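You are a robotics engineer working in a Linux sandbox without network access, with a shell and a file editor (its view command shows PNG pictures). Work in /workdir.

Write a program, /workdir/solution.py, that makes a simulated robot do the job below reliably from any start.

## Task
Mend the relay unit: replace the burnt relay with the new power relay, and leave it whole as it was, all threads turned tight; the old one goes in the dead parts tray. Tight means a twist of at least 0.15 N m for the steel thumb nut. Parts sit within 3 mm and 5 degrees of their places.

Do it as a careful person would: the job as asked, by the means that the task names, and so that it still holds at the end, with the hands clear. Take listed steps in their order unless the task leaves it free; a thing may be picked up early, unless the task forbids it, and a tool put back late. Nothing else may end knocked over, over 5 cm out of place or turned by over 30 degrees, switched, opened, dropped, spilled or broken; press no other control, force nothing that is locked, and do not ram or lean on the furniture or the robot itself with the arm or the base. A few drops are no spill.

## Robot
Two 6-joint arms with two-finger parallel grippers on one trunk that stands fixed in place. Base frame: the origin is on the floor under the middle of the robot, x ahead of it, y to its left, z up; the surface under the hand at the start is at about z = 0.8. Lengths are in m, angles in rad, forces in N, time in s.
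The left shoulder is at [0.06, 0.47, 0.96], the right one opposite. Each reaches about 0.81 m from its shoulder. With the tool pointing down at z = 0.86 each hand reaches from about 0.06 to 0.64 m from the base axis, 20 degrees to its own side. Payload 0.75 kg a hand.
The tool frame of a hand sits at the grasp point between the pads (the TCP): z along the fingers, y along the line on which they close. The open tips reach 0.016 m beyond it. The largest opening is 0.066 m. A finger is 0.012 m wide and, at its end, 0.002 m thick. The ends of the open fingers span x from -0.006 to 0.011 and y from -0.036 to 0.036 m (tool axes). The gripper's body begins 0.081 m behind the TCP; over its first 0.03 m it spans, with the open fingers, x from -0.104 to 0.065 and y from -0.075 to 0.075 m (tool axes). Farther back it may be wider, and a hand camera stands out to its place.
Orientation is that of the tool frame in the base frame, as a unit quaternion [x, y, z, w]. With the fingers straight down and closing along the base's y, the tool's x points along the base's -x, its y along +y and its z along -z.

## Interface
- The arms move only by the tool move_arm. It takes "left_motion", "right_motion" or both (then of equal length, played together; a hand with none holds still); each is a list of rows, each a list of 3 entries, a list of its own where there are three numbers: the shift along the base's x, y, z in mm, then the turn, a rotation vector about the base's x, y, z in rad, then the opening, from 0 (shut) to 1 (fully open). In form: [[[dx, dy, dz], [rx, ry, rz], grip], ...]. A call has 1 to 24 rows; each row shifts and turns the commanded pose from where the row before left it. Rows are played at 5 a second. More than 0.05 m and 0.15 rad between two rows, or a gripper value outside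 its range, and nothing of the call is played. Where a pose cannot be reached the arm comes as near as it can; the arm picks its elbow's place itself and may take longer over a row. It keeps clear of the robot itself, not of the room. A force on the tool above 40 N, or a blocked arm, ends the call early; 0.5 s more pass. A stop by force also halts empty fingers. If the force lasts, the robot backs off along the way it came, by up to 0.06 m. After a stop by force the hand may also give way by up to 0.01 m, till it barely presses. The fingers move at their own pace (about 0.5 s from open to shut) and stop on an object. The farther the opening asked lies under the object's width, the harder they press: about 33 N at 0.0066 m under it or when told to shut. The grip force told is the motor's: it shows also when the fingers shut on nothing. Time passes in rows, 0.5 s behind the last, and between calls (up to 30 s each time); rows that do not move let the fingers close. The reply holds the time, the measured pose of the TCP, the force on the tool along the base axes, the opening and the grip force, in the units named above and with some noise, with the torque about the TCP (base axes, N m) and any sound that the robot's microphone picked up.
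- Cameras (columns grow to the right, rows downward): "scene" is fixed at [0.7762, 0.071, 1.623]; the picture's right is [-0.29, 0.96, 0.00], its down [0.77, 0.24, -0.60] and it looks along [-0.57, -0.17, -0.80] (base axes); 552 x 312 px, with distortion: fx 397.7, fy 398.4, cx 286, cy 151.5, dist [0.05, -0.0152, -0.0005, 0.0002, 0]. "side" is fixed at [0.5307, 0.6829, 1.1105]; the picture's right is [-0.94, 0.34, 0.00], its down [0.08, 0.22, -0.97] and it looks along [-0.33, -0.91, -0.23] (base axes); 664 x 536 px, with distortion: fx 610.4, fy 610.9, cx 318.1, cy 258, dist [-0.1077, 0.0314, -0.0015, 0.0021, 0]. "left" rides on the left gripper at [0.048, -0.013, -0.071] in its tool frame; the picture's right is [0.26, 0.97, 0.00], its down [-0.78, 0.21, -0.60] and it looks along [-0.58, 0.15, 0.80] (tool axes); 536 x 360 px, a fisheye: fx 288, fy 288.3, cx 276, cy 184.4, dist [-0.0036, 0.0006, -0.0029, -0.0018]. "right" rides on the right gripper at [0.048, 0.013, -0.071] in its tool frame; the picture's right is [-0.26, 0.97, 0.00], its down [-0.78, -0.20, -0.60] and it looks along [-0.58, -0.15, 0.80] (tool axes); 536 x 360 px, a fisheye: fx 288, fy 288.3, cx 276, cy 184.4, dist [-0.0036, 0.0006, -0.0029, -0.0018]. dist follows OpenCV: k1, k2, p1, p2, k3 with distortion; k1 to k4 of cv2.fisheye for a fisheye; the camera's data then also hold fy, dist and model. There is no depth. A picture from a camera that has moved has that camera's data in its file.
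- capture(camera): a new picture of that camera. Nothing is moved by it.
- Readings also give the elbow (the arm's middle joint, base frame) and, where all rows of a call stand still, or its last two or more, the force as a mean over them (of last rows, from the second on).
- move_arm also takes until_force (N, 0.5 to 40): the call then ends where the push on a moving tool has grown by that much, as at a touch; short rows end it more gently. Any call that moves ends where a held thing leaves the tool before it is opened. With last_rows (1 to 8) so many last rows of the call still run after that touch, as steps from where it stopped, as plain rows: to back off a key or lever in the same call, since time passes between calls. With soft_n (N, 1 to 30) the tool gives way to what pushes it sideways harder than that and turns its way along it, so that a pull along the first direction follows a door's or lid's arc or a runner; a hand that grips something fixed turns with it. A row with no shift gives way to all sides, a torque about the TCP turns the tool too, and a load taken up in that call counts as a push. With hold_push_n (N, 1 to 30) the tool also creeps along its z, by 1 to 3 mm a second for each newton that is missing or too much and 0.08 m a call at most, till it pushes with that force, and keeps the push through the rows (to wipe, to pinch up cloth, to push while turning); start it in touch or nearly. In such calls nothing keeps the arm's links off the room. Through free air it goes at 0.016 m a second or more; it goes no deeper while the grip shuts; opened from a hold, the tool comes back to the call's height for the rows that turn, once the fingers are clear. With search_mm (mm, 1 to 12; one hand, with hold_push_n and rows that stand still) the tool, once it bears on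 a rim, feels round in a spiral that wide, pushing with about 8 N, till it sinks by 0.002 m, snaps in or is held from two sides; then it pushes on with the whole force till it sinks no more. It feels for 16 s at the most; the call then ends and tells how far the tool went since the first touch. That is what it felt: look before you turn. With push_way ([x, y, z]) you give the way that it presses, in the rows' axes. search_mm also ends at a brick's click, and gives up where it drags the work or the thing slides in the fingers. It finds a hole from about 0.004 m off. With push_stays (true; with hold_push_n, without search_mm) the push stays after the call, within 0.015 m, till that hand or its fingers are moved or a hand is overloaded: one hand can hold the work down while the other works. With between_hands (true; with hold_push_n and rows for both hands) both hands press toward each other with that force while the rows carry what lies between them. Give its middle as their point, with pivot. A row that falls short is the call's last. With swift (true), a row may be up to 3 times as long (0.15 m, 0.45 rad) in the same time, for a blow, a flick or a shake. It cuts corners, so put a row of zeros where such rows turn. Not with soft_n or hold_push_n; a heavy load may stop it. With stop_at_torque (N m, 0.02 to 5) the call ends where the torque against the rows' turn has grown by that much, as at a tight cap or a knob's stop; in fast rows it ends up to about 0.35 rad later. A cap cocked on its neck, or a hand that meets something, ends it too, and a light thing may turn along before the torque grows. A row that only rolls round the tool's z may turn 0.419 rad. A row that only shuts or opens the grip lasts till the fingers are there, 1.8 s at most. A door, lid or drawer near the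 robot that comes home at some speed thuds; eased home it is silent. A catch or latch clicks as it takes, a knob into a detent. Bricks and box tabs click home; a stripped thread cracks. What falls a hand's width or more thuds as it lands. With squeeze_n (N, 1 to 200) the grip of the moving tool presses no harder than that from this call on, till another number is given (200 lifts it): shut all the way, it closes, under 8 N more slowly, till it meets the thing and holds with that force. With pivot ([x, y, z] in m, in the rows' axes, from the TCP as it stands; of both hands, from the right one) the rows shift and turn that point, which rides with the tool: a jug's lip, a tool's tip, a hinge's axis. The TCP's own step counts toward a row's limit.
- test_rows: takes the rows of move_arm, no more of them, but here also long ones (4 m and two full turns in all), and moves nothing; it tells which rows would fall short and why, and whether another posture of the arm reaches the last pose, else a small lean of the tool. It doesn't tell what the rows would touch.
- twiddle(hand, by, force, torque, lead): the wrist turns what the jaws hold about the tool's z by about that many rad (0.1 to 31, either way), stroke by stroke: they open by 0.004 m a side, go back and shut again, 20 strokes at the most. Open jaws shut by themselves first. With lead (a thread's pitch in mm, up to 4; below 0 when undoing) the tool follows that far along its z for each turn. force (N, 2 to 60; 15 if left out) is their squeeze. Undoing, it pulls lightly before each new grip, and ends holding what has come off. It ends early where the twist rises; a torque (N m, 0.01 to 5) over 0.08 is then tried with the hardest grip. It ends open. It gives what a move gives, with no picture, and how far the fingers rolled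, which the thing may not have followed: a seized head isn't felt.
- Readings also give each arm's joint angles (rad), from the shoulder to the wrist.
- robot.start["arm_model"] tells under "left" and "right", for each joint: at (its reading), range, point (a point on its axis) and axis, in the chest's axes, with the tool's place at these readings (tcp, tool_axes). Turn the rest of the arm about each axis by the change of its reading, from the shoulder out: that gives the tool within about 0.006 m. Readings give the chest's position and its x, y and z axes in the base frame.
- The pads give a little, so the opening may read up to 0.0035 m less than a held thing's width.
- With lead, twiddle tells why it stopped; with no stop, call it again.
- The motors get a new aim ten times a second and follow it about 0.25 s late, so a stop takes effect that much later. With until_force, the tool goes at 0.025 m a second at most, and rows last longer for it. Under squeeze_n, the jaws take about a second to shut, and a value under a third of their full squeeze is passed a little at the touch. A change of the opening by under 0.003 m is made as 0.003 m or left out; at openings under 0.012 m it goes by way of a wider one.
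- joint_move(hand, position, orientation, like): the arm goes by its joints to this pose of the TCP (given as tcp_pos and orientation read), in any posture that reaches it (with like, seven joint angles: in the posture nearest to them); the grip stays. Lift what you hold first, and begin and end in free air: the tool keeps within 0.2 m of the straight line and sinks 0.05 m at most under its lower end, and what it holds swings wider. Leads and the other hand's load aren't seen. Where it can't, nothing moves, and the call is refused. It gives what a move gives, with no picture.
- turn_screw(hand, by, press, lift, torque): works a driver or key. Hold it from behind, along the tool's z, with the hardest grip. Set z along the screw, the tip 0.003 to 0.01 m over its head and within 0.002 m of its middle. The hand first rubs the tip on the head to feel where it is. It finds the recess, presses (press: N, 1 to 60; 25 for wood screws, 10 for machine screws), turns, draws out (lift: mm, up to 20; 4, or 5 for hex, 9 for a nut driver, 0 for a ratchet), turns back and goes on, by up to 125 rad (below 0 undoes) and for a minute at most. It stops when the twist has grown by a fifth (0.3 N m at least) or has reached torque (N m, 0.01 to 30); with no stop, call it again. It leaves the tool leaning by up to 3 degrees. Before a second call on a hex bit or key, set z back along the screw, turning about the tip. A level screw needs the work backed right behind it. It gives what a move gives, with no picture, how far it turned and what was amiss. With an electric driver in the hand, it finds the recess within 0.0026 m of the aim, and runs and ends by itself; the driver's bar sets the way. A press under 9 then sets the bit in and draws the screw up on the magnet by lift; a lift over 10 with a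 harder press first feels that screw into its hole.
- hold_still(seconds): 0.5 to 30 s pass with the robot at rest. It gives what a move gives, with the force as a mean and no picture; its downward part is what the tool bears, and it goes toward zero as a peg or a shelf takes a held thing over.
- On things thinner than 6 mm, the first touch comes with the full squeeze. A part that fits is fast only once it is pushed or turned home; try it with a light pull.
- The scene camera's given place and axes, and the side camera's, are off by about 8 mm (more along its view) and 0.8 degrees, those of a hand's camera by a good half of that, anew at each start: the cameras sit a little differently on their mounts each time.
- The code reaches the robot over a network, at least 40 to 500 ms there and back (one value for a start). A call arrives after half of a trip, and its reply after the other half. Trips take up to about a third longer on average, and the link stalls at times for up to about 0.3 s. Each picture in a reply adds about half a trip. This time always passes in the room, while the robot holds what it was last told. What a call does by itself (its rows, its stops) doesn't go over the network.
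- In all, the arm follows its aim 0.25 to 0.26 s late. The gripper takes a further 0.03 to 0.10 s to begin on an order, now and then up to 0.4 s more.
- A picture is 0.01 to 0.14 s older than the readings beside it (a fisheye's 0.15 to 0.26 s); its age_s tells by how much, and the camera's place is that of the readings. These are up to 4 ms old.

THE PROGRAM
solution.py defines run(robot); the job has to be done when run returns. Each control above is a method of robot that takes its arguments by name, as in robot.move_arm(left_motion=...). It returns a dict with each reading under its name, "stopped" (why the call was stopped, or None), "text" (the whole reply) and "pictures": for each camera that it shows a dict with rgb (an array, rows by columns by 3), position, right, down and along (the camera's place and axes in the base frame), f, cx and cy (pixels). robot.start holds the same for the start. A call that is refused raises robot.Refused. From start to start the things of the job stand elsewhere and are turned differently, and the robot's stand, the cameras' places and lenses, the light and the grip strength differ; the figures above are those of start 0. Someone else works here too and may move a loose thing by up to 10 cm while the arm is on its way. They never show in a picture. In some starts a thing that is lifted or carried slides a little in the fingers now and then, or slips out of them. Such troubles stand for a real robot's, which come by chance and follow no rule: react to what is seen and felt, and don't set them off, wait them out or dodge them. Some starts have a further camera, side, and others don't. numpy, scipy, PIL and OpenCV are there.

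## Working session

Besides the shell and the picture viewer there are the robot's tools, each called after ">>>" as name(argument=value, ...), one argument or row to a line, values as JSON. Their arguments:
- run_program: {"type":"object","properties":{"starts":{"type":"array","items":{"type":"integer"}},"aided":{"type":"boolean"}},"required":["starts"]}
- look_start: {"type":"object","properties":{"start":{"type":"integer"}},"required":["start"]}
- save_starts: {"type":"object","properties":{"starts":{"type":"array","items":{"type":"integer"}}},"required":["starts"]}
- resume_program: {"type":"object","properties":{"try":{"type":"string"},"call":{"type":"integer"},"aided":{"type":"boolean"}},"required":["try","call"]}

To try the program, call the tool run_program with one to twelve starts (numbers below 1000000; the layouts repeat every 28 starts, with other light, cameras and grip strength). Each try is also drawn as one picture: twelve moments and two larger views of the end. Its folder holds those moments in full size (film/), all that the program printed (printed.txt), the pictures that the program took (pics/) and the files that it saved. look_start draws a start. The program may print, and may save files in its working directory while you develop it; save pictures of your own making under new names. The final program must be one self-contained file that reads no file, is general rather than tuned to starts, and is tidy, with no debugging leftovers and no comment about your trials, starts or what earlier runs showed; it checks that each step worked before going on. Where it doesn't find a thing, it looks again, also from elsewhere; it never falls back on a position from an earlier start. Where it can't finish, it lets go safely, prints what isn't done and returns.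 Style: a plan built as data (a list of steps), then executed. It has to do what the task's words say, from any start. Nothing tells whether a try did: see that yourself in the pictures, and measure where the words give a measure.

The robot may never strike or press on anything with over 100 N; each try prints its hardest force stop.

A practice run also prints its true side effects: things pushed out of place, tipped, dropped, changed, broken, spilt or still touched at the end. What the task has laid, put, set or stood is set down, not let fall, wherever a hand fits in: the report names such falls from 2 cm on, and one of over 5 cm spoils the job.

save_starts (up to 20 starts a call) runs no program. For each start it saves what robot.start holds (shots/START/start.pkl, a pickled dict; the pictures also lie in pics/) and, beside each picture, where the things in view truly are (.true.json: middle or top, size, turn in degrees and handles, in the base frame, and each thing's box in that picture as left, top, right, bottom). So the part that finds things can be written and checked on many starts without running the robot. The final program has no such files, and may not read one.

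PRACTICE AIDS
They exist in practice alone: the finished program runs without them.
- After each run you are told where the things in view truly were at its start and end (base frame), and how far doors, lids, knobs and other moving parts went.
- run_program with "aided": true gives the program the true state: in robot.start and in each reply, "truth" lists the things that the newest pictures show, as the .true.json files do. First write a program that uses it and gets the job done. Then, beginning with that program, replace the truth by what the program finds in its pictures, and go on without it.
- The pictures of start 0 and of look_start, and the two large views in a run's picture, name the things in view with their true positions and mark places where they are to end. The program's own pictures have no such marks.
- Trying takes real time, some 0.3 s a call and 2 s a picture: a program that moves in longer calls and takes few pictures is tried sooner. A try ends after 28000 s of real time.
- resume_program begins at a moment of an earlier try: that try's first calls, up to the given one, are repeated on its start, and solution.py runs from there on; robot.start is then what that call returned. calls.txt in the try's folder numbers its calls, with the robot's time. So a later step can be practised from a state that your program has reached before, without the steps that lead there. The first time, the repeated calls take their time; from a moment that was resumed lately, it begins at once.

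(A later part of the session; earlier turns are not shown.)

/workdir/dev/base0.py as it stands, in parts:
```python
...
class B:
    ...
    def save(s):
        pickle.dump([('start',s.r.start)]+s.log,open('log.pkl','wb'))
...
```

```bash
cd /workdir/runs/003_start3; ls . pics film; cat printed.txt | cut -c1-330 | head -90; head -20 calls.txt
```

```text
.:
calls.txt
film
film.png
log.pkl
pics
printed.txt
solution.py

film:
00_0s.png
01_5s.png
02_5s.png
03_11s.png
04_11s.png
05_16s.png
06_16s.png
07_22s.png
08_22s.png
09_28s.png
10_28s.png
11_28s.png

pics:
000_left.json
000_left.png
000_right.json
000_right.png
000_scene.json
000_scene.png
000_side.json
000_side.png
003_right.json
003_right.png
029_right.json
029_right.png
032_right.json
032_right.png
034_right.json
034_right.png
036_right.json
036_right.png
038_right.json
038_right.png
040_right.json
040_right.png
['stopped', 'text', 'time', 'left_tcp_pos', 'left_orientation', 'left_force', 'left_wrist_torque', 'left_gripper_width', 'left_grip_force', 'left_joint angles', 'left_elbow', 'right_tcp_pos', 'right_orientation', 'right_force', 'right_wrist_torque', 'right_gripper_width', 'right_grip_force', 'right_joint angles', 'right_elbow', 
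['Refused', '__class__', '__delattr__', '__dict__', '__dir__', '__doc__', '__eq__', '__firstlineno__', '__format__', '__ge__', '__getattr__', '__getattribute__', '__getstate__', '__gt__', '__hash__', '__init__', '__init_subclass__', '__le__', '__lt__', '__module__', '__ne__', '__new__', '__reduce__', '__reduce_ex__', '__repr__',
{'name': 'relay unit', 'centre': [0.342, -0.055, 0.849], 'size': [0.18, 0.12, 0.098], 'yaw': -109.0, 'tilt': 0, 'foot_top_z': [0.8, 0.898]}
time: 2.2
left_tcp_pos: [0.3016, 0.2976, 1.0843]
left_orientation: [0.001, 1.0, 0.004, -0.004]
left_force: [4.1, -2.7, 2.8]
left_wrist_torque: [-0.05, -0.11, 0.08]
left_gripper_width: 0.066
left_grip_force: 0.3
left_joint angles: [0.62, -0.197, 0.0, 1.709, 0.0, 1.644, 0.618]
left_elbow: [0.06, 0.4699, 1.266]
right_tcp_pos: [0.318, -0.1536, 1.0276]
right_orientation: [-0.003, 1.0, -0.009, -0.007]
right_force: [-1.5, -2.6, -1.1]
right_wrist_torque: [0.07, 0.01, 0.02]
right_gripper_width: 0.066
right_grip_force: 0.0
right_joint angles: [0.887, 0.183, 0.0, 1.443, 0.0, 1.538, 0.881]
right_elbow: [0.1319, -0.382, 1.244]
left joints allow a turn about the tool's z of: [3.665, -2.443]
chest position: [-0.0001, 0.0, 0.96]
chest axes: [[1.0, 0.0, 0.0], [0.0, 1.0, 0.0], [0.0, 0.0, 1.0]]
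['stopped', 'text', 'time', 'left_tcp_pos', 'left_orientation', 'left_force', 'left_wrist_torque', 'left_gripper_width', 'left_grip_force', 'left_joint angles', 'left_elbow', 'right_tcp_pos', 'right_orientation', 'right_force', 'right_wrist_torque', 'right_gripper_width', 'right_grip_force', 'right_joint angles', 'right_elbow', 
 t 2.2 p [0.3016 0.2976 1.0843] err [ 1.6 -2.4  4.3] rot [-0.57 -0.23  0.12] F [4.1, -2.7, 2.8] T [-0.05, -0.11, 0.08] w 0.066 0.3 q [0.62, -0.197, 0.0, 1.709, 0.0, 1.644, 0.618] None []
1.5430872440338135
 t 3.5 p [ 0.3122 -0.057   1.0194] err [ 0.2 -2.  -0.6] rot [-0.38 -0.17  0.58] F [-5.2, -8.3, -3.4] T [0.07, 0.03, 0.08] w 0.066 0.1 q [1.025, 0.456, 0.0, 1.063, -0.005, 1.628, 1.346] None []
taken
['stopped', 'text', 'taken', 'truth', 'pictures']
still t 4.4 p [ 0.3126 -0.0565  1.0196] err [ 0.6 -1.5 -0.4] rot [-0.4  -0.28  0.47] F [-4.8, -8.5, -3.4] T [0.11, -0.01, 0.09] w 0.066 0.0 q [1.025, 0.457, 0.0, 1.059, -0.007, 1.628, 1.346] None []
[2, 0, 0] t 5.2 p [ 0.3132 -0.0557  1.0195] err [-0.8 -0.7 -0.5] rot [-0.4  -0.28  0.47] F [-4.5, -8.1, -3.7] T [0.1, 0.01, 0.03] w 0.066 0.2 q [1.025, 0.461, 0.0, 1.052, -0.007, 1.632, 1.346] None []
[2, 0, 0] t 6.0 p [ 0.3136 -0.0548  1.0194] err [-2.4  0.2 -0.6] rot [-0.4  -0.28  0.47] F [-5.5, -8.0, -3.1] T [0.09, 0.0, -0.07] w 0.066 0.2 q [1.025, 0.464, 0.0, 1.049, -0.007, 1.634, 1.346] None []
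[2, 0, 0] t 6.7 p [ 0.315  -0.0549  1.0193] err [-3.   0.1 -0.7] rot [-0.4  -0.28  0.36] F [-6.5, -8.9, -3.7] T [0.08, 0.01, -0.09] w 0.066 0.1 q [1.023, 0.468, 0.0, 1.044, -0.007, 1.635, 1.346] None []
[2, 0, 0] t 7.5 p [ 0.3174 -0.0549  1.0193] err [-2.6  0.1 -0.7] rot [-0.4  -0.28  0.36] F [-6.3, -9.1, -3.1] T [0.1, 0.0, -0.08] w 0.066 0.1 q [1.018, 0.475, 0.0, 1.033, -0.007, 1.639, 1.342] None []
[-2, 0, 0] t 8.2 p [ 0.3175 -0.0548  1.0193] err [-0.5  0.2 -0.7] rot [-0.4  -0.28  0.36] F [0.2, -1.6, -0.5] T [-0.04, 0.07, -0.05] w 0.066 0.1 q [1.018, 0.475, 0.0, 1.033, -0.007, 1.639, 1.342] None []
[-2, 0, 0] t 9.0 p [ 0.3179 -0.0549  1.0188] err [ 1.9  0.1 -1.2] rot [-0.41 -0.4  -0.11] F [1.7, 1.2, 0.7] T [0.08, 0.01, 0.07] w 0.066 0.0 q [1.018, 0.475, 0.0, 1.035, -0.009, 1.635, 1.349] None []
[-2, 0, 0] t 9.8 p [ 0.3162 -0.0548  1.0169] err [ 2.2  0.2 -3.1] rot [-0.64 -0.36 -0.11] F [4.1, 5.7, 2.7] T [-0.05, 0.11, 0.07] w 0.066 0.1 q [1.021, 0.475, 0.0, 1.04, -0.009, 1.635, 1.354] None []
[-2, 0, 0] t 10.6 p [ 0.3155 -0.055   1.0158] err [ 3.5  0.  -4.2] rot [-0.83 -0.09 -0.23] F [4.1, 5.5, 1.7] T [-0.02, 0.07, 0.08] w 0.066 0.0 q [1.023, 0.475, 0.0, 1.044, -0.009, 1.634, 1.356] None []
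[0, 2, 0] t 11.3 p [ 0.3134 -0.0547  1.0156] err [ 1.4 -1.7 -4.4] rot [-0.94 -0.07 -0.11] F [-2.2, -6.0, -3.7] T [0.07, 0.01, 0.07] w 0.066 0.0 q [1.026, 0.475, 0.0, 1.045, -0.009, 1.637, 1.36] None []
[0, 2, 0] t 12.1 p [ 0.3132 -0.0536  1.0187] err [ 1.2 -2.6 -1.3] rot [-0.73 -0.23 -0.11] F [-5.2, -9.2, -3.7] T [0.1, 0.0, 0.08] w 0.066 0.1 q [1.028, 0.475, 0.0, 1.035, -0.009, 1.642, 1.361] None []
[0, 2, 0] t 12.9 p [ 0.3127 -0.0511  1.0197] err [ 0.7 -2.1 -0.3] rot [-0.64 -0.36 -0.11] F [-4.2, -8.9, -4.7] T [0.11, 0.01, 0.08] w 0.066 0.1 q [1.031, 0.48, 0.0, 1.023, -0.009, 1.648, 1.365] None []
[0, -2, 0] t 13.7 p [ 0.3127 -0.051   1.0197] err [ 0.7  0.  -0.3] rot [-0.64 -0.36 -0.11] F [0.2, -1.5, 0.5] T [-0.04, 0.09, 0.05] w 0.066 0.1 q [1.031, 0.48, 0.0, 1.021, -0.009, 1.648, 1.365] None []
[0, -2, 0] t 14.4 p [ 0.3124 -0.0516  1.0171] err [ 0.4  1.4 -2.9] rot [-0.72 -0.11 -0.11] F [4.3, 6.6, 2.3] T [-0.05, 0.09, 0.02] w 0.066 0.0 q [1.031, 0.48, 0.0, 1.03, -0.009, 1.641, 1.365] None []
[0, -2, 0] t 15.2 p [ 0.3121 -0.0526  1.0136] err [ 0.1  2.4 -6.4] rot [-1.17 -0.04 -0.11] F [5.8, 9.7, 2.4] T [-0.05, 0.09, -0.05] w 0.066 0.1 q [1.031, 0.48, 0.0, 1.042, -0.009, 1.637, 1.365] None []
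[0, 0, 2] t 16.0 p [ 0.3113 -0.0533  1.0136] err [-0.7  1.7 -8.4] rot [-1.38  0.11 -0.11] F [1.9, 3.9, -1.5] T [0.09, 0.0, -0.08] w 0.066 0.0 q [1.031, 0.48, 0.0, 1.042, -0.009, 1.641, 1.365] None []
[0, 0, 2] t 16.8 p [ 0.3106 -0.0545  1.0138] err [ -1.4   0.5 -10.2] rot [-1.58  0.26 -0.11] F [0.2, 0.6, -2.6] T [0.07, 0.02, -0.07] w 0.066 0.1 q [1.031, 0.48, 0.0, 1.042, -0.009, 1.648, 1.365] None []
[0, 0, 2] t 17.5 p [ 0.3109 -0.0546  1.016 ] err [ -1.1   0.4 -10. ] rot [-1.58  0.26 -0.11] F [-0.7, -1.5, -4.1] T [0.08, -0.02, -0.03] w 0.066 0.1 q [1.031, 0.478, 0.0, 1.037, -0.009, 1.653, 1.365] None []
[0, 0, -2] t 18.3 p [ 0.311  -0.0544  1.0162] err [-1.   0.6 -7.8] rot [-1.47  0.25 -0.11] F [-1.4, -0.1, -3.1] T [-0.04, 0.08, -0.07] w 0.066 0.1 q [1.031, 0.478, 0.0, 1.035, -0.009, 1.653, 1.365] None []
[0, 0, -2] t 19.1 p [ 0.312  -0.0529  1.0163] err [-0.   2.1 -5.7] rot [-1.06 -0.06 -0.11] F [2.9, 5.4, 1.1] T [-0.02, 0.07, -0.02] w 0.066 0.1 q [1.031, 0.478, 0.0, 1.035, -0.009, 1.644, 1.365] None []
[0, 0, -2] t 19.9 p [ 0.3121 -0.0528  1.0135] err [ 0.1  2.2 -6.5] rot [-1.06 -0.06 -0.11] F [5.2, 9.2, 1.7] T [-0.04, 0.1, -0.04] w 0.066 0.1 q [1.031, 0.478, 0.0, 1.044, -0.009, 1.635, 1.365] None []
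g t 20.8 p [ 0.3123 -0.053   1.0135] err [ 0.3  2.  -6.5] rot [-1.06 -0.06 -0.11] F [3.4, 6.8, 1.4] T [0.11, 0.02, -0.04] w 0.05 0.1 q [1.031, 0.478, 0.0, 1.045, -0.01, 1.634, 1.365] None []
g t 21.9 p [ 0.3124 -0.0523  1.0133] err [ 0.4  2.7 -6.7] rot [-0.83 -0.09 -0.11] F [4.6, 9.5, 1.7] T [-0.09, -0.02, -0.07] w 0.033 0.0 q [1.031, 0.478, 0.0, 1.045, -0.009, 1.63, 1.365] None []
g t 22.9 p [ 0.3124 -0.0529  1.0127] err [ 0.4  2.1 -7.3] rot [-0.94 -0.07 -0.11] F [5.9, 9.2, 2.9] T [0.0, 0.09, -0.03] w 0.017 0.0 q [1.031, 0.478, 0.0, 1.049, -0.01, 1.63, 1.363] None []
g t 24.0 p [ 0.3125 -0.0533  1.0128] err [ 0.5  1.7 -7.2] rot [-1.07 -0.17 -0.11] F [2.0, 4.3, 0.7] T [0.05, 0.04, -0.01] w 0.0 26.3 q [1.031, 0.476, 0.0, 1.049, -0.01, 1.632, 1.363] None []
g t 25.3 p [ 0.3124 -0.0532  1.0121] err [ 0.4  1.8 -7.9] rot [-1.07 -0.17 -0.11] F [4.0, 6.0, 0.3] T [0.12, 0.0, 0.04] w 0.0656 0.0 q [1.031, 0.476, 0.0, 1.052, -0.01, 1.628, 1.363] None []
 t 26.6 p [ 0.3397 -0.0545  0.9628] err [-2.3  0.5  2.8] rot [-0.   -0.7  -0.23] F [0.1, 1.0, 2.6] T [-0.01, 0.09, -0.1] w 0.0656 0.0 q [0.983, 0.52, 0.0, 1.145, -0.01, 1.47, 1.319] None []
 t 28.2 p [ 0.3397 -0.0546  0.9624] err [-2.3  0.4  2.4] rot [-0.   -0.7  -0.23] F [0.5, 0.7, 2.1] T [-0.06, 0.08, -0.14] w 0.0656 0.1 q [0.983, 0.52, 0.0, 1.147, -0.01, 1.47, 1.318] None []
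time: 28.2
left_tcp_pos: [0.2999, 0.2995, 1.0839]
left_orientation: [0.001, 1.0, 0.004, -0.006]
left_force: [1.3, -1.2, 0.2]
left_mean force: [1.86, -1.61, 0.4]
left_wrist_torque: [0.02, -0.01, 0.01]
left_gripper_width: 0.066
left_grip_force: 0.1
left_joint angles: [0.618, -0.202, 0.0, 1.714, 0.0, 1.646, 0.616]
left_elbow: [0.0579, 0.4709, 1.2659]
right_tcp_pos: [0.3397, -0.0546, 0.9624]
right_orientation: [0.167, 0.986, 0.001, 0.006]
right_force: [0.5, 0.7, 2.1]
right_mean force: [-0.04, 0.8, 2.48]
right_wrist_torque: [-0.06, 0.08, -0.14]
right_gripper_width: 0.0656
right_grip_force: 0.1
right_joint angles: [0.983, 0.52, 0.0, 1.147, -0.01, 1.47, 1.318]
right_elbow: [0.1708, -0.303, 1.1912]
chest position: [-0.0001, 0.0, 0.96]
chest axes: [[1.0, 0.0, 0.0], [0.0, 1.0, 0.0], [0.0, 0.0, 1.0]]
23.000027179718018
1 2.2 s move_arm
2 3.5 s move_arm
3 3.6 s capture
4 4.4 s move_arm
5 5.2 s move_arm
6 6.0 s move_arm
7 6.7 s move_arm
8 7.5 s move_arm
9 8.2 s move_arm
10 9.0 s move_arm
11 9.8 s move_arm
12 10.6 s move_arm
13 11.3 s move_arm
14 12.1 s move_arm
15 12.9 s move_arm
16 13.7 s move_arm
17 14.4 s move_arm
18 15.2 s move_arm
19 16.0 s move_arm
20 16.8 s move_arm
```

```bash
cd /workdir; cat > grid.py <<'E'
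import sys,numpy as np,cv2
from PIL import Image
out=sys.argv[1]; n=int(sys.argv[2]); sc=float(sys.argv[3]); fs=sys.argv[4:]
ims=[]
for f in fs:
    im=np.array(Image.open(f).convert('RGB'))
    im=cv2.resize(im,None,fx=sc,fy=sc,interpolation=cv2.INTER_CUBIC)
    cv2.putText(im,f.split('/')[-1][:-4],(3,15),0,0.55,(255,255,0),1); ims.append(im)
H=max(i.shape[0] for i in ims); W=max(i.shape[1] for i in ims)
ims=[np.pad(i,((0,H-i.shape[0]),(0,W-i.shape[1]),(0,0))) for i in ims]
while len(ims)%n: ims.append(np.zeros_like(ims[0]))
Image.fromarray(np.vstack([np.hstack(ims[i:i+n]) for i in range(0,len(ims),n)])).save(out)
E
python3 grid.py v/a.png 3 1.2 runs/003_start3/pics/{003,029,032,034,036,040}_right.png
```

```text
(no output)
```

View /workdir/v/a.png

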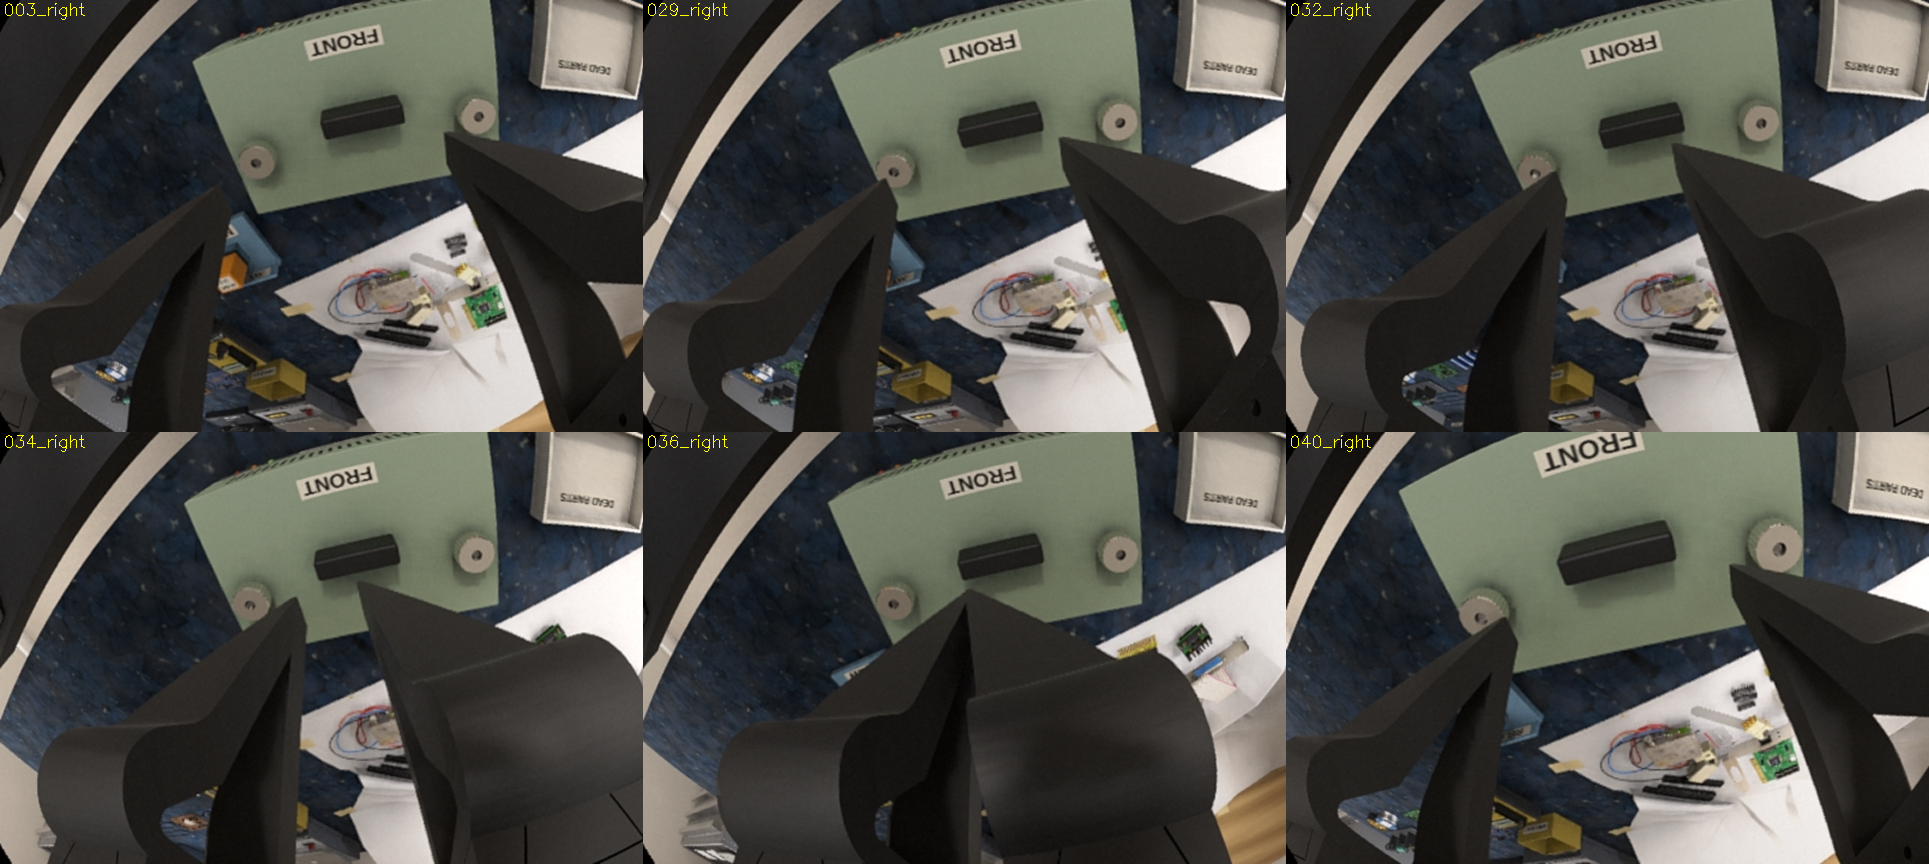

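```bash
cd /workdir; cat > dev/kin.py <<'E'
import numpy as np
from scipy.spatial.transform import Rotation as Rot
IDX=[0,1,3,4,5,6]
class Kin:
    def __init__(s,start,h):
        m=start['arm_model'][h]
        s.at=np.array(m['at'])[IDX]; s.pt=np.array(m['point'])[IDX]+start['chest position']; s.ax=np.array(m['axis'])[IDX]
        s.ax/=np.linalg.norm(s.ax,axis=1)[:,None]
        s.tcp=np.array(m['tcp'])+start['chest position']; s.R0=Rot.from_matrix(np.array(m['tool_axes']).T).as_matrix()
        s.rng=np.array(m['range'])[IDX]
    def fk(s,q):
        R=np.eye(3); t=np.zeros(3); P=[];A=[]
        for i in range(6):
            P.append(R@s.pt[i]+t); A.append(R@s.ax[i])
            Ri=Rot.from_rotvec(s.ax[i]*(q[i]-s.at[i])).as_matrix()
            t=R@(s.pt[i]-Ri@s.pt[i])+t; R=R@Ri
        p=R@s.tcp+t
        J=np.array([np.r_[np.cross(a,p-o),a] for a,o in zip(A,P)]).T
        s.P=np.array(P)
        return p,R@s.R0,J
    def ik(s,p,R,q):
        q=np.array(q,float)
        for _ in range(30):
            p1,R1,J=s.fk(q)
            e=np.r_[p-p1,Rot.from_matrix(R@R1.T).as_rotvec()]
            if np.abs(e).max()<1e-6: break
            dq=np.linalg.solve(J.T@J+1e-6*np.eye(6),J.T@e)
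            q+=dq*min(1,0.4/np.abs(dq).max())
        return q
E
cat > dev/an1.py <<'E'
import pickle,sys,numpy as np
sys.path.insert(0,'dev')
from kin import *
np.set_printoptions(precision=2, suppress=True, linewidth=200)
L=pickle.load(open('runs/003_start3/log.pkl','rb'))
st=L[0][1]; K=Kin(st,'right')
def Rz(a): return Rot.from_rotvec([0,0,a]).as_matrix()
R=Rz(np.radians(-19))@np.diag([-1.,1,-1]); p=np.array([.312,-.055,1.02])
ds=[[0,0,0],[0,0,0],[2,0,0],[2,0,0],[2,0,0],[2,0,0],[-2,0,0],[-2,0,0],[-2,0,0],[-2,0,0],[0,2,0],[0,2,0],[0,2,0],[0,-2,0],[0,-2,0],[0,-2,0],[0,0,2],[0,0,2],[0,0,2],[0,0,-2],[0,0,-2],[0,0,-2]]+[[0,0,0]]*5+[[30,0,-60]]
G=[r for t,r in L if t=='go'][1:]
for d,r in zip(ds,G):
    p=p+np.array(d)/1000
    q=np.array(r['right_joint angles'])[IDX]
    pm=np.array(r['right_tcp_pos']); Rm=Rot.from_quat(r['right_orientation']).as_matrix()
    p1,R1,J=K.fk(q)
    qc=K.ik(p,R,q)
    tau=J.T@np.r_[r['right_force'],r['right_wrist_torque']]
    print(d,'fkerr',(p1-pm)*1000,'qc-q',(qc-q)*1000,'tau',-tau)
E
python3 dev/an1.py
```

```text
[0, 0, 0] fkerr [-0.04  0.26 -0.56] qc-q [-0.22  1.8  -6.81  5.76 -0.26  9.55] tau [-0.14 -1.03 -2.78 -0.1  -1.91  0.08]
[0, 0, 0] fkerr [ 0.31  0.23 -0.05] qc-q [-0.22  0.8  -2.81  7.76 -0.26  9.55] tau [ 0.07 -0.97 -2.71  0.   -1.85  0.09]
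[2, 0, 0] fkerr [0.09 0.04 0.21] qc-q [-3.74  1.3  -3.11  7.76 -1.45  6.04] tau [ 0.16 -1.16 -2.72  0.   -1.77  0.03]
[2, 0, 0] fkerr [-0.14 -0.58 -0.25] qc-q [-7.23  2.85 -7.51  7.76 -0.59  2.54] tau [-0.18 -0.86 -2.62 -0.16 -1.86 -0.07]
[2, 0, 0] fkerr [-0.22 -0.17 -0.61] qc-q [ -8.72   3.46 -10.02   7.76   1.31  -0.94] tau [-0.34 -1.09 -3.04 -0.23 -2.13 -0.09]
[2, 0, 0] fkerr [ 0.29 -0.08 -0.73] qc-q [-7.18  1.12 -6.65  7.76  0.27 -0.4 ] tau [-0.19 -0.78 -2.84 -0.17 -2.12 -0.08]
[-2, 0, 0] fkerr [ 0.19 -0.18 -0.73] qc-q [-3.72 -3.54  0.98  7.76 -2.69  3.06] tau [ 0.55 -0.24 -0.45  0.17 -0.32 -0.05]
[-2, 0, 0] fkerr [ 0.36  0.08 -0.83] qc-q [-0.23 -8.15  6.49  9.76 -1.59 -0.46] tau [0.33 0.29 0.62 0.11 0.45 0.07]
[-2, 0, 0] fkerr [ 0.34 -0.03 -0.42] qc-q [  0.26 -12.7    8.89   9.76  -4.45  -1.96] tau [0.17 0.82 1.99 0.04 1.29 0.07]
[-2, 0, 0] fkerr [-0.07  0.23 -0.51] qc-q [  1.78 -17.2   12.19   9.76  -6.26  -0.45] tau [0.22 0.4  1.71 0.08 1.31 0.08]
[0, 2, 0] fkerr [ 0.38  0.02 -0.6 ] qc-q [ 0.91 -9.8  -0.83  9.76 -4.64 -2.32] tau [ 0.54 -1.4  -2.2   0.19 -1.19  0.07]
[0, 2, 0] fkerr [ 0.17  0.14 -0.72] qc-q [ 1.03 -2.31 -3.04  9.76 -4.92 -1.2 ] tau [ 0.09 -1.11 -2.93 -0.   -2.02  0.08]
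[0, 2, 0] fkerr [ 0.07 -0.52 -0.58] qc-q [ 0.13  0.27 -3.44  9.76 -6.1  -3.09] tau [ 0.41 -1.63 -3.07  0.12 -1.86  0.08]
[0, -2, 0] fkerr [ 0.26 -0.31  0.01] qc-q [ -1.97  -7.31  10.96   9.76 -10.92  -5.2 ] tau [ 0.41  0.23 -0.14  0.13 -0.32  0.05]
[0, -2, 0] fkerr [ 0.44  0.1  -0.08] qc-q [ -4.09 -14.8   14.17   9.76  -8.64  -7.32] tau [0.11 0.59 2.02 0.01 1.48 0.02]
[0, -2, 0] fkerr [ 0.02 -0.11 -0.15] qc-q [ -6.22 -22.2   14.19   9.76  -9.26  -9.45] tau [ 0.02  0.48  2.71 -0.05  2.16 -0.05]
[0, 0, 2] fkerr [ 0.41 -0.09 -0.14] qc-q [ -6.22 -21.68   6.67   9.76  -6.25  -9.45] tau [-0.11 -0.88  0.43 -0.12  0.95 -0.08]
[0, 0, 2] fkerr [ 0.39 -0.09 -0.3 ] qc-q [ -6.22 -21.1   -0.96   9.76  -6.21  -9.44] tau [ 0.   -1.25 -0.6  -0.08  0.19 -0.07]
[0, 0, 2] fkerr [-0.01 -0.15 -0.03] qc-q [ -6.22 -18.45  -3.69   9.76  -4.12  -9.44] tau [ 0.12 -1.82 -1.43  0.   -0.23 -0.03]
[0, 0, -2] fkerr [ 0.08 -0.04  0.36] qc-q [ -6.22 -19.1    6.04   9.76 -11.21  -9.44] tau [-0.49 -1.54 -1.14 -0.28 -0.22 -0.07]
[0, 0, -2] fkerr [0.01 0.   0.22] qc-q [ -6.22 -19.68  13.67   9.76  -9.25  -9.45] tau [-0.13  0.14  1.39 -0.1   1.17 -0.02]
[0, 0, -2] fkerr [-0.02  0.03  0.33] qc-q [ -6.22 -20.2   12.19   9.76  -7.26  -9.45] tau [-0.11  0.17  2.37 -0.11  2.02 -0.04]
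[0, 0, 0] fkerr [-0.04  0.14  0.03] qc-q [ -6.22 -20.2   11.19  10.76  -6.26  -9.45] tau [-0.26  0.36  1.91 -0.18  1.59 -0.04]
[0, 0, 0] fkerr [0.1  0.22 0.22] qc-q [ -6.22 -20.2   11.19   9.76  -2.26  -9.45] tau [-0.41  0.2   2.39 -0.12  2.03 -0.07]
[0, 0, 0] fkerr [-0.11  0.08 -0.37] qc-q [ -6.22 -20.2    7.19  10.76  -2.26  -7.45] tau [ 0.17  0.8   2.85 -0.    2.13 -0.03]
[0, 0, 0] fkerr [-0.47  0.05  0.51] qc-q [ -6.22 -18.2    7.19  10.76  -4.26  -7.45] tau [-0.24  0.11  1.11 -0.16  0.96 -0.01]
[0, 0, 0] fkerr [-0.25  0.15  0.31] qc-q [ -6.22 -18.2    4.19  10.76  -0.26  -7.45] tau [ 0.11 -0.13  1.54  0.01  1.54  0.04]
[30, 0, -60] fkerr [-0.37  0.09 -0.07] qc-q [ -9.34  10.53  -8.54  10.75   4.79 -14.68] tau [-0.14  1.24  0.92 -0.17  0.12 -0.1 ]
```

>>> save_starts(
  starts=[28,29,30,31,32,33,34,35,36,37,38,39,1040,1041,2042,3043,54044,65045,76046,987047],
)

```text
shots/28: start.pkl, pics/000_scene.true.json, pics/000_right.true.json, pics/000_left.true.json, pics/000_side.true.json
shots/29: start.pkl, pics/000_scene.true.json, pics/000_right.true.json, pics/000_left.true.json, pics/000_side.true.json
shots/30: start.pkl, pics/000_scene.true.json, pics/000_right.true.json, pics/000_left.true.json, pics/000_side.true.json
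shots/31: start.pkl, pics/000_scene.true.json, pics/000_right.true.json, pics/000_left.true.json, pics/000_side.true.json
shots/32: start.pkl, pics/000_scene.true.json, pics/000_right.true.json, pics/000_left.true.json, pics/000_side.true.json
shots/33: start.pkl, pics/000_scene.true.json, pics/000_right.true.json, pics/000_left.true.json, pics/000_side.true.json
shots/34: start.pkl, pics/000_scene.true.json, pics/000_right.true.json, pics/000_left.true.json, pics/000_side.true.json
shots/35: start.pkl, pics/000_scene.true.json, pics/000_right.true.json, pics/000_left.true.json, pics/000_side.true.json
shots/36: start.pkl, pics/000_scene.true.json, pics/000_right.true.json, pics/000_left.true.json, pics/000_side.true.json
shots/37: start.pkl, pics/000_scene.true.json, pics/000_right.true.json, pics/000_left.true.json, pics/000_side.true.json
shots/38: start.pkl, pics/000_scene.true.json, pics/000_right.true.json, pics/000_left.true.json, pics/000_side.true.json
shots/39: start.pkl, pics/000_scene.true.json, pics/000_right.true.json, pics/000_left.true.json, pics/000_side.true.json
shots/1040: start.pkl, pics/000_scene.true.json, pics/000_right.true.json, pics/000_left.true.json, pics/000_side.true.json
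shots/1041: start.pkl, pics/000_scene.true.json, pics/000_right.true.json, pics/000_left.true.json, pics/000_side.true.json
shots/2042: start.pkl, pics/000_scene.true.json, pics/000_right.true.json, pics/000_left.true.json, pics/000_side.true.json
shots/3043: start.pkl, pics/000_scene.true.json, pics/000_right.true.json, pics/000_left.true.json, pics/000_side.true.json
shots/54044: start.pkl, pics/000_scene.true.json, pics/000_right.true.json, pics/000_left.true.json, pics/000_side.true.json
shots/65045: start.pkl, pics/000_scene.true.json, pics/000_right.true.json, pics/000_left.true.json, pics/000_side.true.json
shots/76046: start.pkl, pics/000_scene.true.json, pics/000_right.true.json, pics/000_left.true.json, pics/000_side.true.json
shots/987047: start.pkl, pics/000_scene.true.json, pics/000_right.true.json, pics/000_left.true.json, pics/000_side.true.json
```

```bash
cd /workdir; cat > lay2.py <<'E'
import json,pickle,glob,numpy as np,os
from scipy.spatial.transform import Rotation as Rot
np.set_printoptions(precision=4, suppress=True, linewidth=200)
for s in sorted(int(x) for x in os.listdir('shots')):
    d=pickle.load(open(f'shots/{s}/start.pkl','rb'))
    things={}
    for c in ['scene','right','left','side']:
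        try: t=json.load(open(f'shots/{s}/pics/000_{c}.true.json'))
        except: continue
        for x in t['things']:
            if 'centre' in x and 'size' in x: things[x['name']]=x
    p=d['pictures']['right']; R=Rot.from_quat(d['right_orientation']).as_matrix()
    pr=things.get('power relay',{})
    print(s,s%28,len(d['pictures']),R.T@(p['position']-d['right_tcp_pos']),R.T@p['along'],p['f'],p['cx'],p['rgb'].shape,d['pictures']['scene']['position'],d['pictures']['scene']['f'],things['relay unit']['centre'],things['relay unit']['yaw'],pr.get('centre'),pr.get('yaw'),pr.get('tilt'))
E
python3 lay2.py
```

```text
0 0 4 [ 0.0479  0.0138 -0.0705] [-0.5765 -0.152   0.803 ] 288.0 276.0 (360, 536, 3) [0.7762 0.071  1.623 ] 397.7 [0.378, -0.079, 0.849] -116.0 [0.435, -0.355, 0.817] 99.0 90
1 1 4 [ 0.0478  0.012  -0.0705] [-0.5768 -0.1518  0.8026] 288.0 276.0 (360, 536, 3) [ 0.8994 -0.4099  1.3815] 374.1 [0.416, -0.08, 0.849] -72.0 [0.477, -0.278, 0.822] 36.0 90
2 2 4 [ 0.0487  0.0124 -0.0704] [-0.5775 -0.153   0.8019] 288.0 276.0 (360, 536, 3) [ 0.747 -0.454  1.549] 331.1 [0.401, -0.111, 0.849] -87.0 [0.412, -0.357, 0.814] -66.0 90
3 3 4 [ 0.0486  0.0123 -0.0706] [-0.5763 -0.1521  0.803 ] 288.0 276.0 (360, 536, 3) [ 0.5186 -0.7882  1.7831] 424.4 [0.342, -0.055, 0.849] -109.0 [0.433, -0.269, 0.833] -98.0 0
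4 4 4 [ 0.049   0.0124 -0.0702] [-0.5759 -0.1539  0.803 ] 288.0 276.0 (360, 536, 3) [ 0.984  -0.6459  1.7385] 424.4 [0.49, -0.139, 0.849] -70.0 [0.461, -0.309, 0.822] 107.0 90
5 5 4 [ 0.048   0.0135 -0.0707] [-0.5754 -0.1523  0.8035] 288.0 276.0 (360, 536, 3) [-0.0954 -0.3941  1.5448] 424.4 [0.288, -0.027, 0.849] -91.0 [0.415, -0.142, 0.818] 48.0 79
6 6 4 [ 0.0475  0.0126 -0.0704] [-0.5758 -0.1541  0.8029] 288.0 276.0 (360, 536, 3) [ 0.7911 -0.4842  1.5626] 326.8 [0.456, -0.169, 0.849] -75.0 [0.555, -0.331, 0.822] -124.0 90
7 7 4 [ 0.0475  0.0135 -0.0706] [-0.5769 -0.1539  0.8022] 288.0 276.0 (360, 536, 3) [ 0.8265 -0.2069  1.4801] 415.5 [0.349, -0.061, 0.849] -48.0 [0.38, -0.2, 0.822] -100.0 117
8 8 4 [ 0.0475  0.0119 -0.0705] [-0.5778 -0.1519  0.8018] 288.0 276.0 (360, 536, 3) [0.7203 0.1585 1.5766] 424.4 [0.412, -0.09, 0.849] -106.0 [0.386, -0.263, 0.822] 139.0 90
9 9 4 [ 0.0485  0.0126 -0.0708] [-0.5771 -0.1513  0.8025] 288.0 276.0 (360, 536, 3) [ 0.7421 -0.2704  1.6885] 393.1 [0.338, -0.196, 0.849] -81.0 [0.373, -0.364, 0.833] -106.0 0
10 10 4 [ 0.0472  0.0135 -0.0706] [-0.5766 -0.154   0.8023] 288.0 276.0 (360, 536, 3) [ 0.7621 -0.3312  1.5118] 385.3 [0.435, -0.028, 0.849] -70.0 [0.396, -0.226, 0.814] 178.0 90
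11 11 4 [ 0.0486  0.013  -0.0705] [-0.5759 -0.1531  0.803 ] 288.0 276.0 (360, 536, 3) [ 0.745  -0.5546  1.8512] 424.4 [0.395, -0.003, 0.849] -89.0 [0.459, -0.193, 0.819] 75.0 62
12 12 4 [ 0.0482  0.0125 -0.0706] [-0.5768 -0.152   0.8025] 288.0 276.0 (360, 536, 3) [ 0.4854 -0.5246  1.5717] 346.6 [0.369, -0.062, 0.849] -105.0 [0.44, -0.277, 0.817] 72.0 70
13 13 4 [ 0.0492  0.0124 -0.0704] [-0.5757 -0.1531  0.8032] 288.0 276.0 (360, 536, 3) [ 0.7094 -0.2132  1.6126] 372.4 [0.368, -0.097, 0.849] -79.0 [0.423, -0.264, 0.822] -18.0 90
14 14 4 [ 0.048   0.0129 -0.07  ] [-0.5762 -0.1523  0.803 ] 288.0 276.0 (360, 536, 3) [ 0.717  -0.2709  1.5756] 410.9 [0.394, -0.08, 0.849] -69.0 [0.371, -0.285, 0.833] -95.0 0
15 15 4 [ 0.0489  0.013  -0.0704] [-0.5787 -0.1541  0.8009] 288.0 276.0 (360, 536, 3) [-0.1574 -0.2768  1.5979] 424.4 [0.322, -0.112, 0.849] -100.0 [0.36, -0.317, 0.833] -83.0 0
16 16 4 [ 0.0474  0.0119 -0.0711] [-0.5758 -0.153   0.8031] 288.0 276.0 (360, 536, 3) [ 0.7276 -0.0088  1.5804] 364.4 [0.323, -0.084, 0.849] -117.0 [0.39, -0.262, 0.833] -99.0 0
17 17 4 [ 0.0474  0.0128 -0.0709] [-0.5761 -0.1508  0.8033] 288.0 276.0 (360, 536, 3) [ 0.8474 -0.2971  1.547 ] 378.1 [0.428, -0.031, 0.849] -57.0 [0.491, -0.249, 0.82] -45.0 103
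18 18 4 [ 0.0488  0.0126 -0.0705] [-0.5767 -0.1526  0.8025] 288.0 276.0 (360, 536, 3) [ 0.8717 -0.4101  1.4172] 385.6 [0.35, -0.126, 0.849] -67.0 [0.393, -0.386, 0.816] -143.0 68
19 19 4 [ 0.0483  0.0121 -0.0706] [-0.5782 -0.1521  0.8017] 288.0 276.0 (360, 536, 3) [0.7992 0.1793 1.6054] 374.5 [0.456, -0.109, 0.849] -123.0 [0.478, -0.334, 0.82] -108.0 115
20 20 4 [ 0.0484  0.0121 -0.0709] [-0.5765 -0.1515  0.8029] 288.0 276.0 (360, 536, 3) [0.7783 0.0036 1.6085] 401.5 [0.377, -0.08, 0.849] -117.0 [0.442, -0.296, 0.822] -106.0 90
21 21 4 [ 0.0476  0.0121 -0.0704] [-0.578  -0.1518  0.8018] 288.0 276.0 (360, 536, 3) [ 0.7693 -0.7187  1.8153] 424.4 [0.438, -0.073, 0.849] -102.0 [0.46, -0.309, 0.815] 18.0 99
22 22 4 [ 0.0473  0.0125 -0.0706] [-0.5768 -0.153   0.8024] 288.0 276.0 (360, 536, 3) [ 0.8114 -0.4124  1.519 ] 347.6 [0.447, -0.069, 0.849] -76.0 [0.485, -0.31, 0.822] 98.0 90
23 23 4 [ 0.0479  0.0135 -0.0706] [-0.5758 -0.152   0.8033] 288.0 276.0 (360, 536, 3) [0.3725 0.4915 1.6091] 351.3 [0.319, -0.086, 0.849] -80.0 [0.383, -0.287, 0.816] 83.0 69
24 24 4 [ 0.0482  0.0134 -0.0703] [-0.5783 -0.1533  0.8012] 288.0 276.0 (360, 536, 3) [0.6372 0.4597 1.4408] 407.6 [0.344, -0.065, 0.849] -116.0 [0.425, -0.235, 0.822] 101.0 90
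25 25 4 [ 0.0487  0.0132 -0.0704] [-0.5769 -0.1517  0.8026] 288.0 276.0 (360, 536, 3) [ 0.854  -0.4084  1.5305] 356.0 [0.463, -0.056, 0.849] -61.0 [0.526, -0.293, 0.822] 52.0 90
26 26 4 [ 0.0476  0.0129 -0.0705] [-0.5778 -0.1529  0.8018] 288.0 276.0 (360, 536, 3) [0.87   0.796  2.0384] 424.4 [0.391, -0.128, 0.849] -83.0 [0.381, -0.313, 0.822] 121.0 90
27 27 4 [ 0.0477  0.0133 -0.0704] [-0.5754 -0.152   0.8037] 288.0 276.0 (360, 536, 3) [ 0.6442 -0.3112  1.5447] 380.5 [0.405, 0.0, 0.849] -108.0 [0.38, -0.169, 0.814] -89.0 90
28 0 4 [ 0.0479  0.0121 -0.0697] [-0.5771 -0.1534  0.8022] 288.0 276.0 (360, 536, 3) [0.823  0.1432 1.561 ] 392.1 [0.378, -0.079, 0.849] -116.0 [0.435, -0.354, 0.817] 99.0 90
29 1 4 [ 0.0474  0.0123 -0.0703] [-0.5787 -0.1515  0.8014] 288.0 276.0 (360, 536, 3) [ 0.834  -0.296   1.5286] 364.2 [0.416, -0.08, 0.849] -72.0 [0.477, -0.278, 0.822] 36.0 90
30 2 4 [ 0.0475  0.0119 -0.0704] [-0.5777 -0.1519  0.802 ] 288.0 276.0 (360, 536, 3) [ 0.5144 -0.6892  1.4704] 368.1 [0.401, -0.111, 0.849] -87.0 [0.412, -0.357, 0.814] -66.0 90
31 3 4 [ 0.049   0.0131 -0.0706] [-0.5754 -0.1515  0.8036] 288.0 276.0 (360, 536, 3) [0.0932 0.4161 1.6074] 384.9 [0.342, -0.055, 0.849] -109.0 [0.433, -0.269, 0.833] -98.0 0
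32 4 4 [ 0.0485  0.0124 -0.0708] [-0.5771 -0.1525  0.8023] 288.0 276.0 (360, 536, 3) [ 0.8866 -0.4143  1.4609] 407.4 [0.49, -0.139, 0.849] -70.0 [0.461, -0.309, 0.822] 107.0 90
33 5 4 [ 0.0484  0.0122 -0.0708] [-0.578  -0.153   0.8016] 288.0 276.0 (360, 536, 3) [-0.0162 -0.3552  1.6125] 424.4 [0.288, -0.027, 0.849] -91.0 [0.415, -0.142, 0.818] 48.0 79
34 6 4 [ 0.0476  0.0126 -0.0707] [-0.5774 -0.1514  0.8024] 288.0 276.0 (360, 536, 3) [ 0.7049 -0.5611  1.5588] 357.8 [0.456, -0.169, 0.849] -75.0 [0.555, -0.331, 0.822] -124.0 90
35 7 4 [ 0.0477  0.0128 -0.0706] [-0.5765 -0.1526  0.8028] 288.0 276.0 (360, 536, 3) [ 0.7026 -0.0998  1.588 ] 393.3 [0.349, -0.061, 0.849] -48.0 [0.38, -0.2, 0.822] -100.0 117
36 8 4 [ 0.0473  0.0125 -0.0702] [-0.5763 -0.1526  0.8028] 288.0 276.0 (360, 536, 3) [0.8135 0.5327 1.7726] 424.4 [0.412, -0.09, 0.849] -106.0 [0.386, -0.263, 0.822] 139.0 90
37 9 4 [ 0.0474  0.0122 -0.0708] [-0.5753 -0.1534  0.8035] 288.0 276.0 (360, 536, 3) [ 0.763  -0.2564  1.6801] 411.7 [0.338, -0.196, 0.849] -81.0 [0.373, -0.364, 0.833] -106.0 0
38 10 4 [ 0.0486  0.0122 -0.0705] [-0.5759 -0.152   0.8032] 288.0 276.0 (360, 536, 3) [0.4756 0.5187 1.5225] 371.1 [0.435, -0.028, 0.849] -70.0 [0.396, -0.226, 0.814] 178.0 90
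39 11 4 [ 0.0481  0.012  -0.0705] [-0.5766 -0.1538  0.8024] 288.0 276.0 (360, 536, 3) [0.5515 0.5412 1.5569] 363.0 [0.395, -0.003, 0.849] -89.0 [0.459, -0.193, 0.819] 75.0 62
1040 4 4 [ 0.0487  0.0135 -0.0703] [-0.5767 -0.1519  0.8027] 288.0 276.0 (360, 536, 3) [ 0.7303 -0.523   1.5048] 361.0 [0.49, -0.139, 0.849] -70.0 [0.461, -0.309, 0.822] 107.0 90
1041 5 4 [ 0.0478  0.0122 -0.0709] [-0.576  -0.1546  0.8027] 288.0 276.0 (360, 536, 3) [ 0.6457 -0.7037  1.7218] 424.4 [0.288, -0.027, 0.849] -91.0 [0.415, -0.142, 0.818] 48.0 79
2042 26 4 [ 0.047   0.0117 -0.0681] [-0.5785 -0.1521  0.8014] 288.0 276.0 (360, 536, 3) [-0.0272 -0.3925  1.5887] 424.4 [0.391, -0.128, 0.849] -83.0 [0.381, -0.313, 0.822] 121.0 90
3043 19 4 [ 0.0473  0.0118 -0.0703] [-0.5762 -0.153   0.8029] 288.0 276.0 (360, 536, 3) [0.9778 0.1783 1.4301] 387.9 [0.456, -0.108, 0.849] -123.0 [0.478, -0.334, 0.82] -108.0 115
54044 4 4 [ 0.0491  0.013  -0.0706] [-0.5763 -0.1536  0.8027] 288.0 276.0 (360, 536, 3) [ 0.8585 -0.2278  1.5727] 414.2 [0.49, -0.139, 0.849] -70.0 [0.461, -0.309, 0.822] 107.0 90
65045 1 4 [ 0.049   0.0123 -0.0706] [-0.5772 -0.1513  0.8024] 288.0 276.0 (360, 536, 3) [ 0.7703 -0.1529  1.6201] 387.0 [0.416, -0.08, 0.849] -72.0 [0.477, -0.278, 0.822] 36.0 90
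76046 26 4 [ 0.0471  0.0124 -0.0705] [-0.5772 -0.1536  0.8021] 288.0 276.0 (360, 536, 3) [0.6693 0.3292 1.4705] 398.0 [0.391, -0.128, 0.849] -83.0 [0.381, -0.313, 0.822] 121.0 90
987047 19 4 [ 0.0484  0.0133 -0.0708] [-0.5779 -0.154   0.8015] 288.0 276.0 (360, 536, 3) [0.9998 0.0944 1.438 ] 394.9 [0.456, -0.109, 0.849] -123.0 [0.478, -0.334, 0.82] -108.0 115
```

```bash
cd /workdir; cat > dev/an2.py <<'E'
import pickle,numpy as np,cv2
from PIL import Image
ims=[]
for s in range(12):
    im=pickle.load(open(f'shots/{s}/start.pkl','rb'))['pictures']['right']['rgb']
    im=(255*(im/255.)**0.6).astype(np.uint8)
    cv2.putText(im,f'{s}',(3,15),0,0.6,(255,255,0),2); 
    for x in (180,370): cv2.line(im,(x,0),(x,360),(255,0,0),1)
    for y in (110,158): cv2.line(im,(0,y),(536,y),(255,0,0),1)
    ims.append(im)
n=4
Image.fromarray(np.vstack([np.hstack(ims[i:i+n]) for i in range(0,len(ims),n)])).save('v/a.png')
E
python3 dev/an2.py
```

```text
(no output)
```

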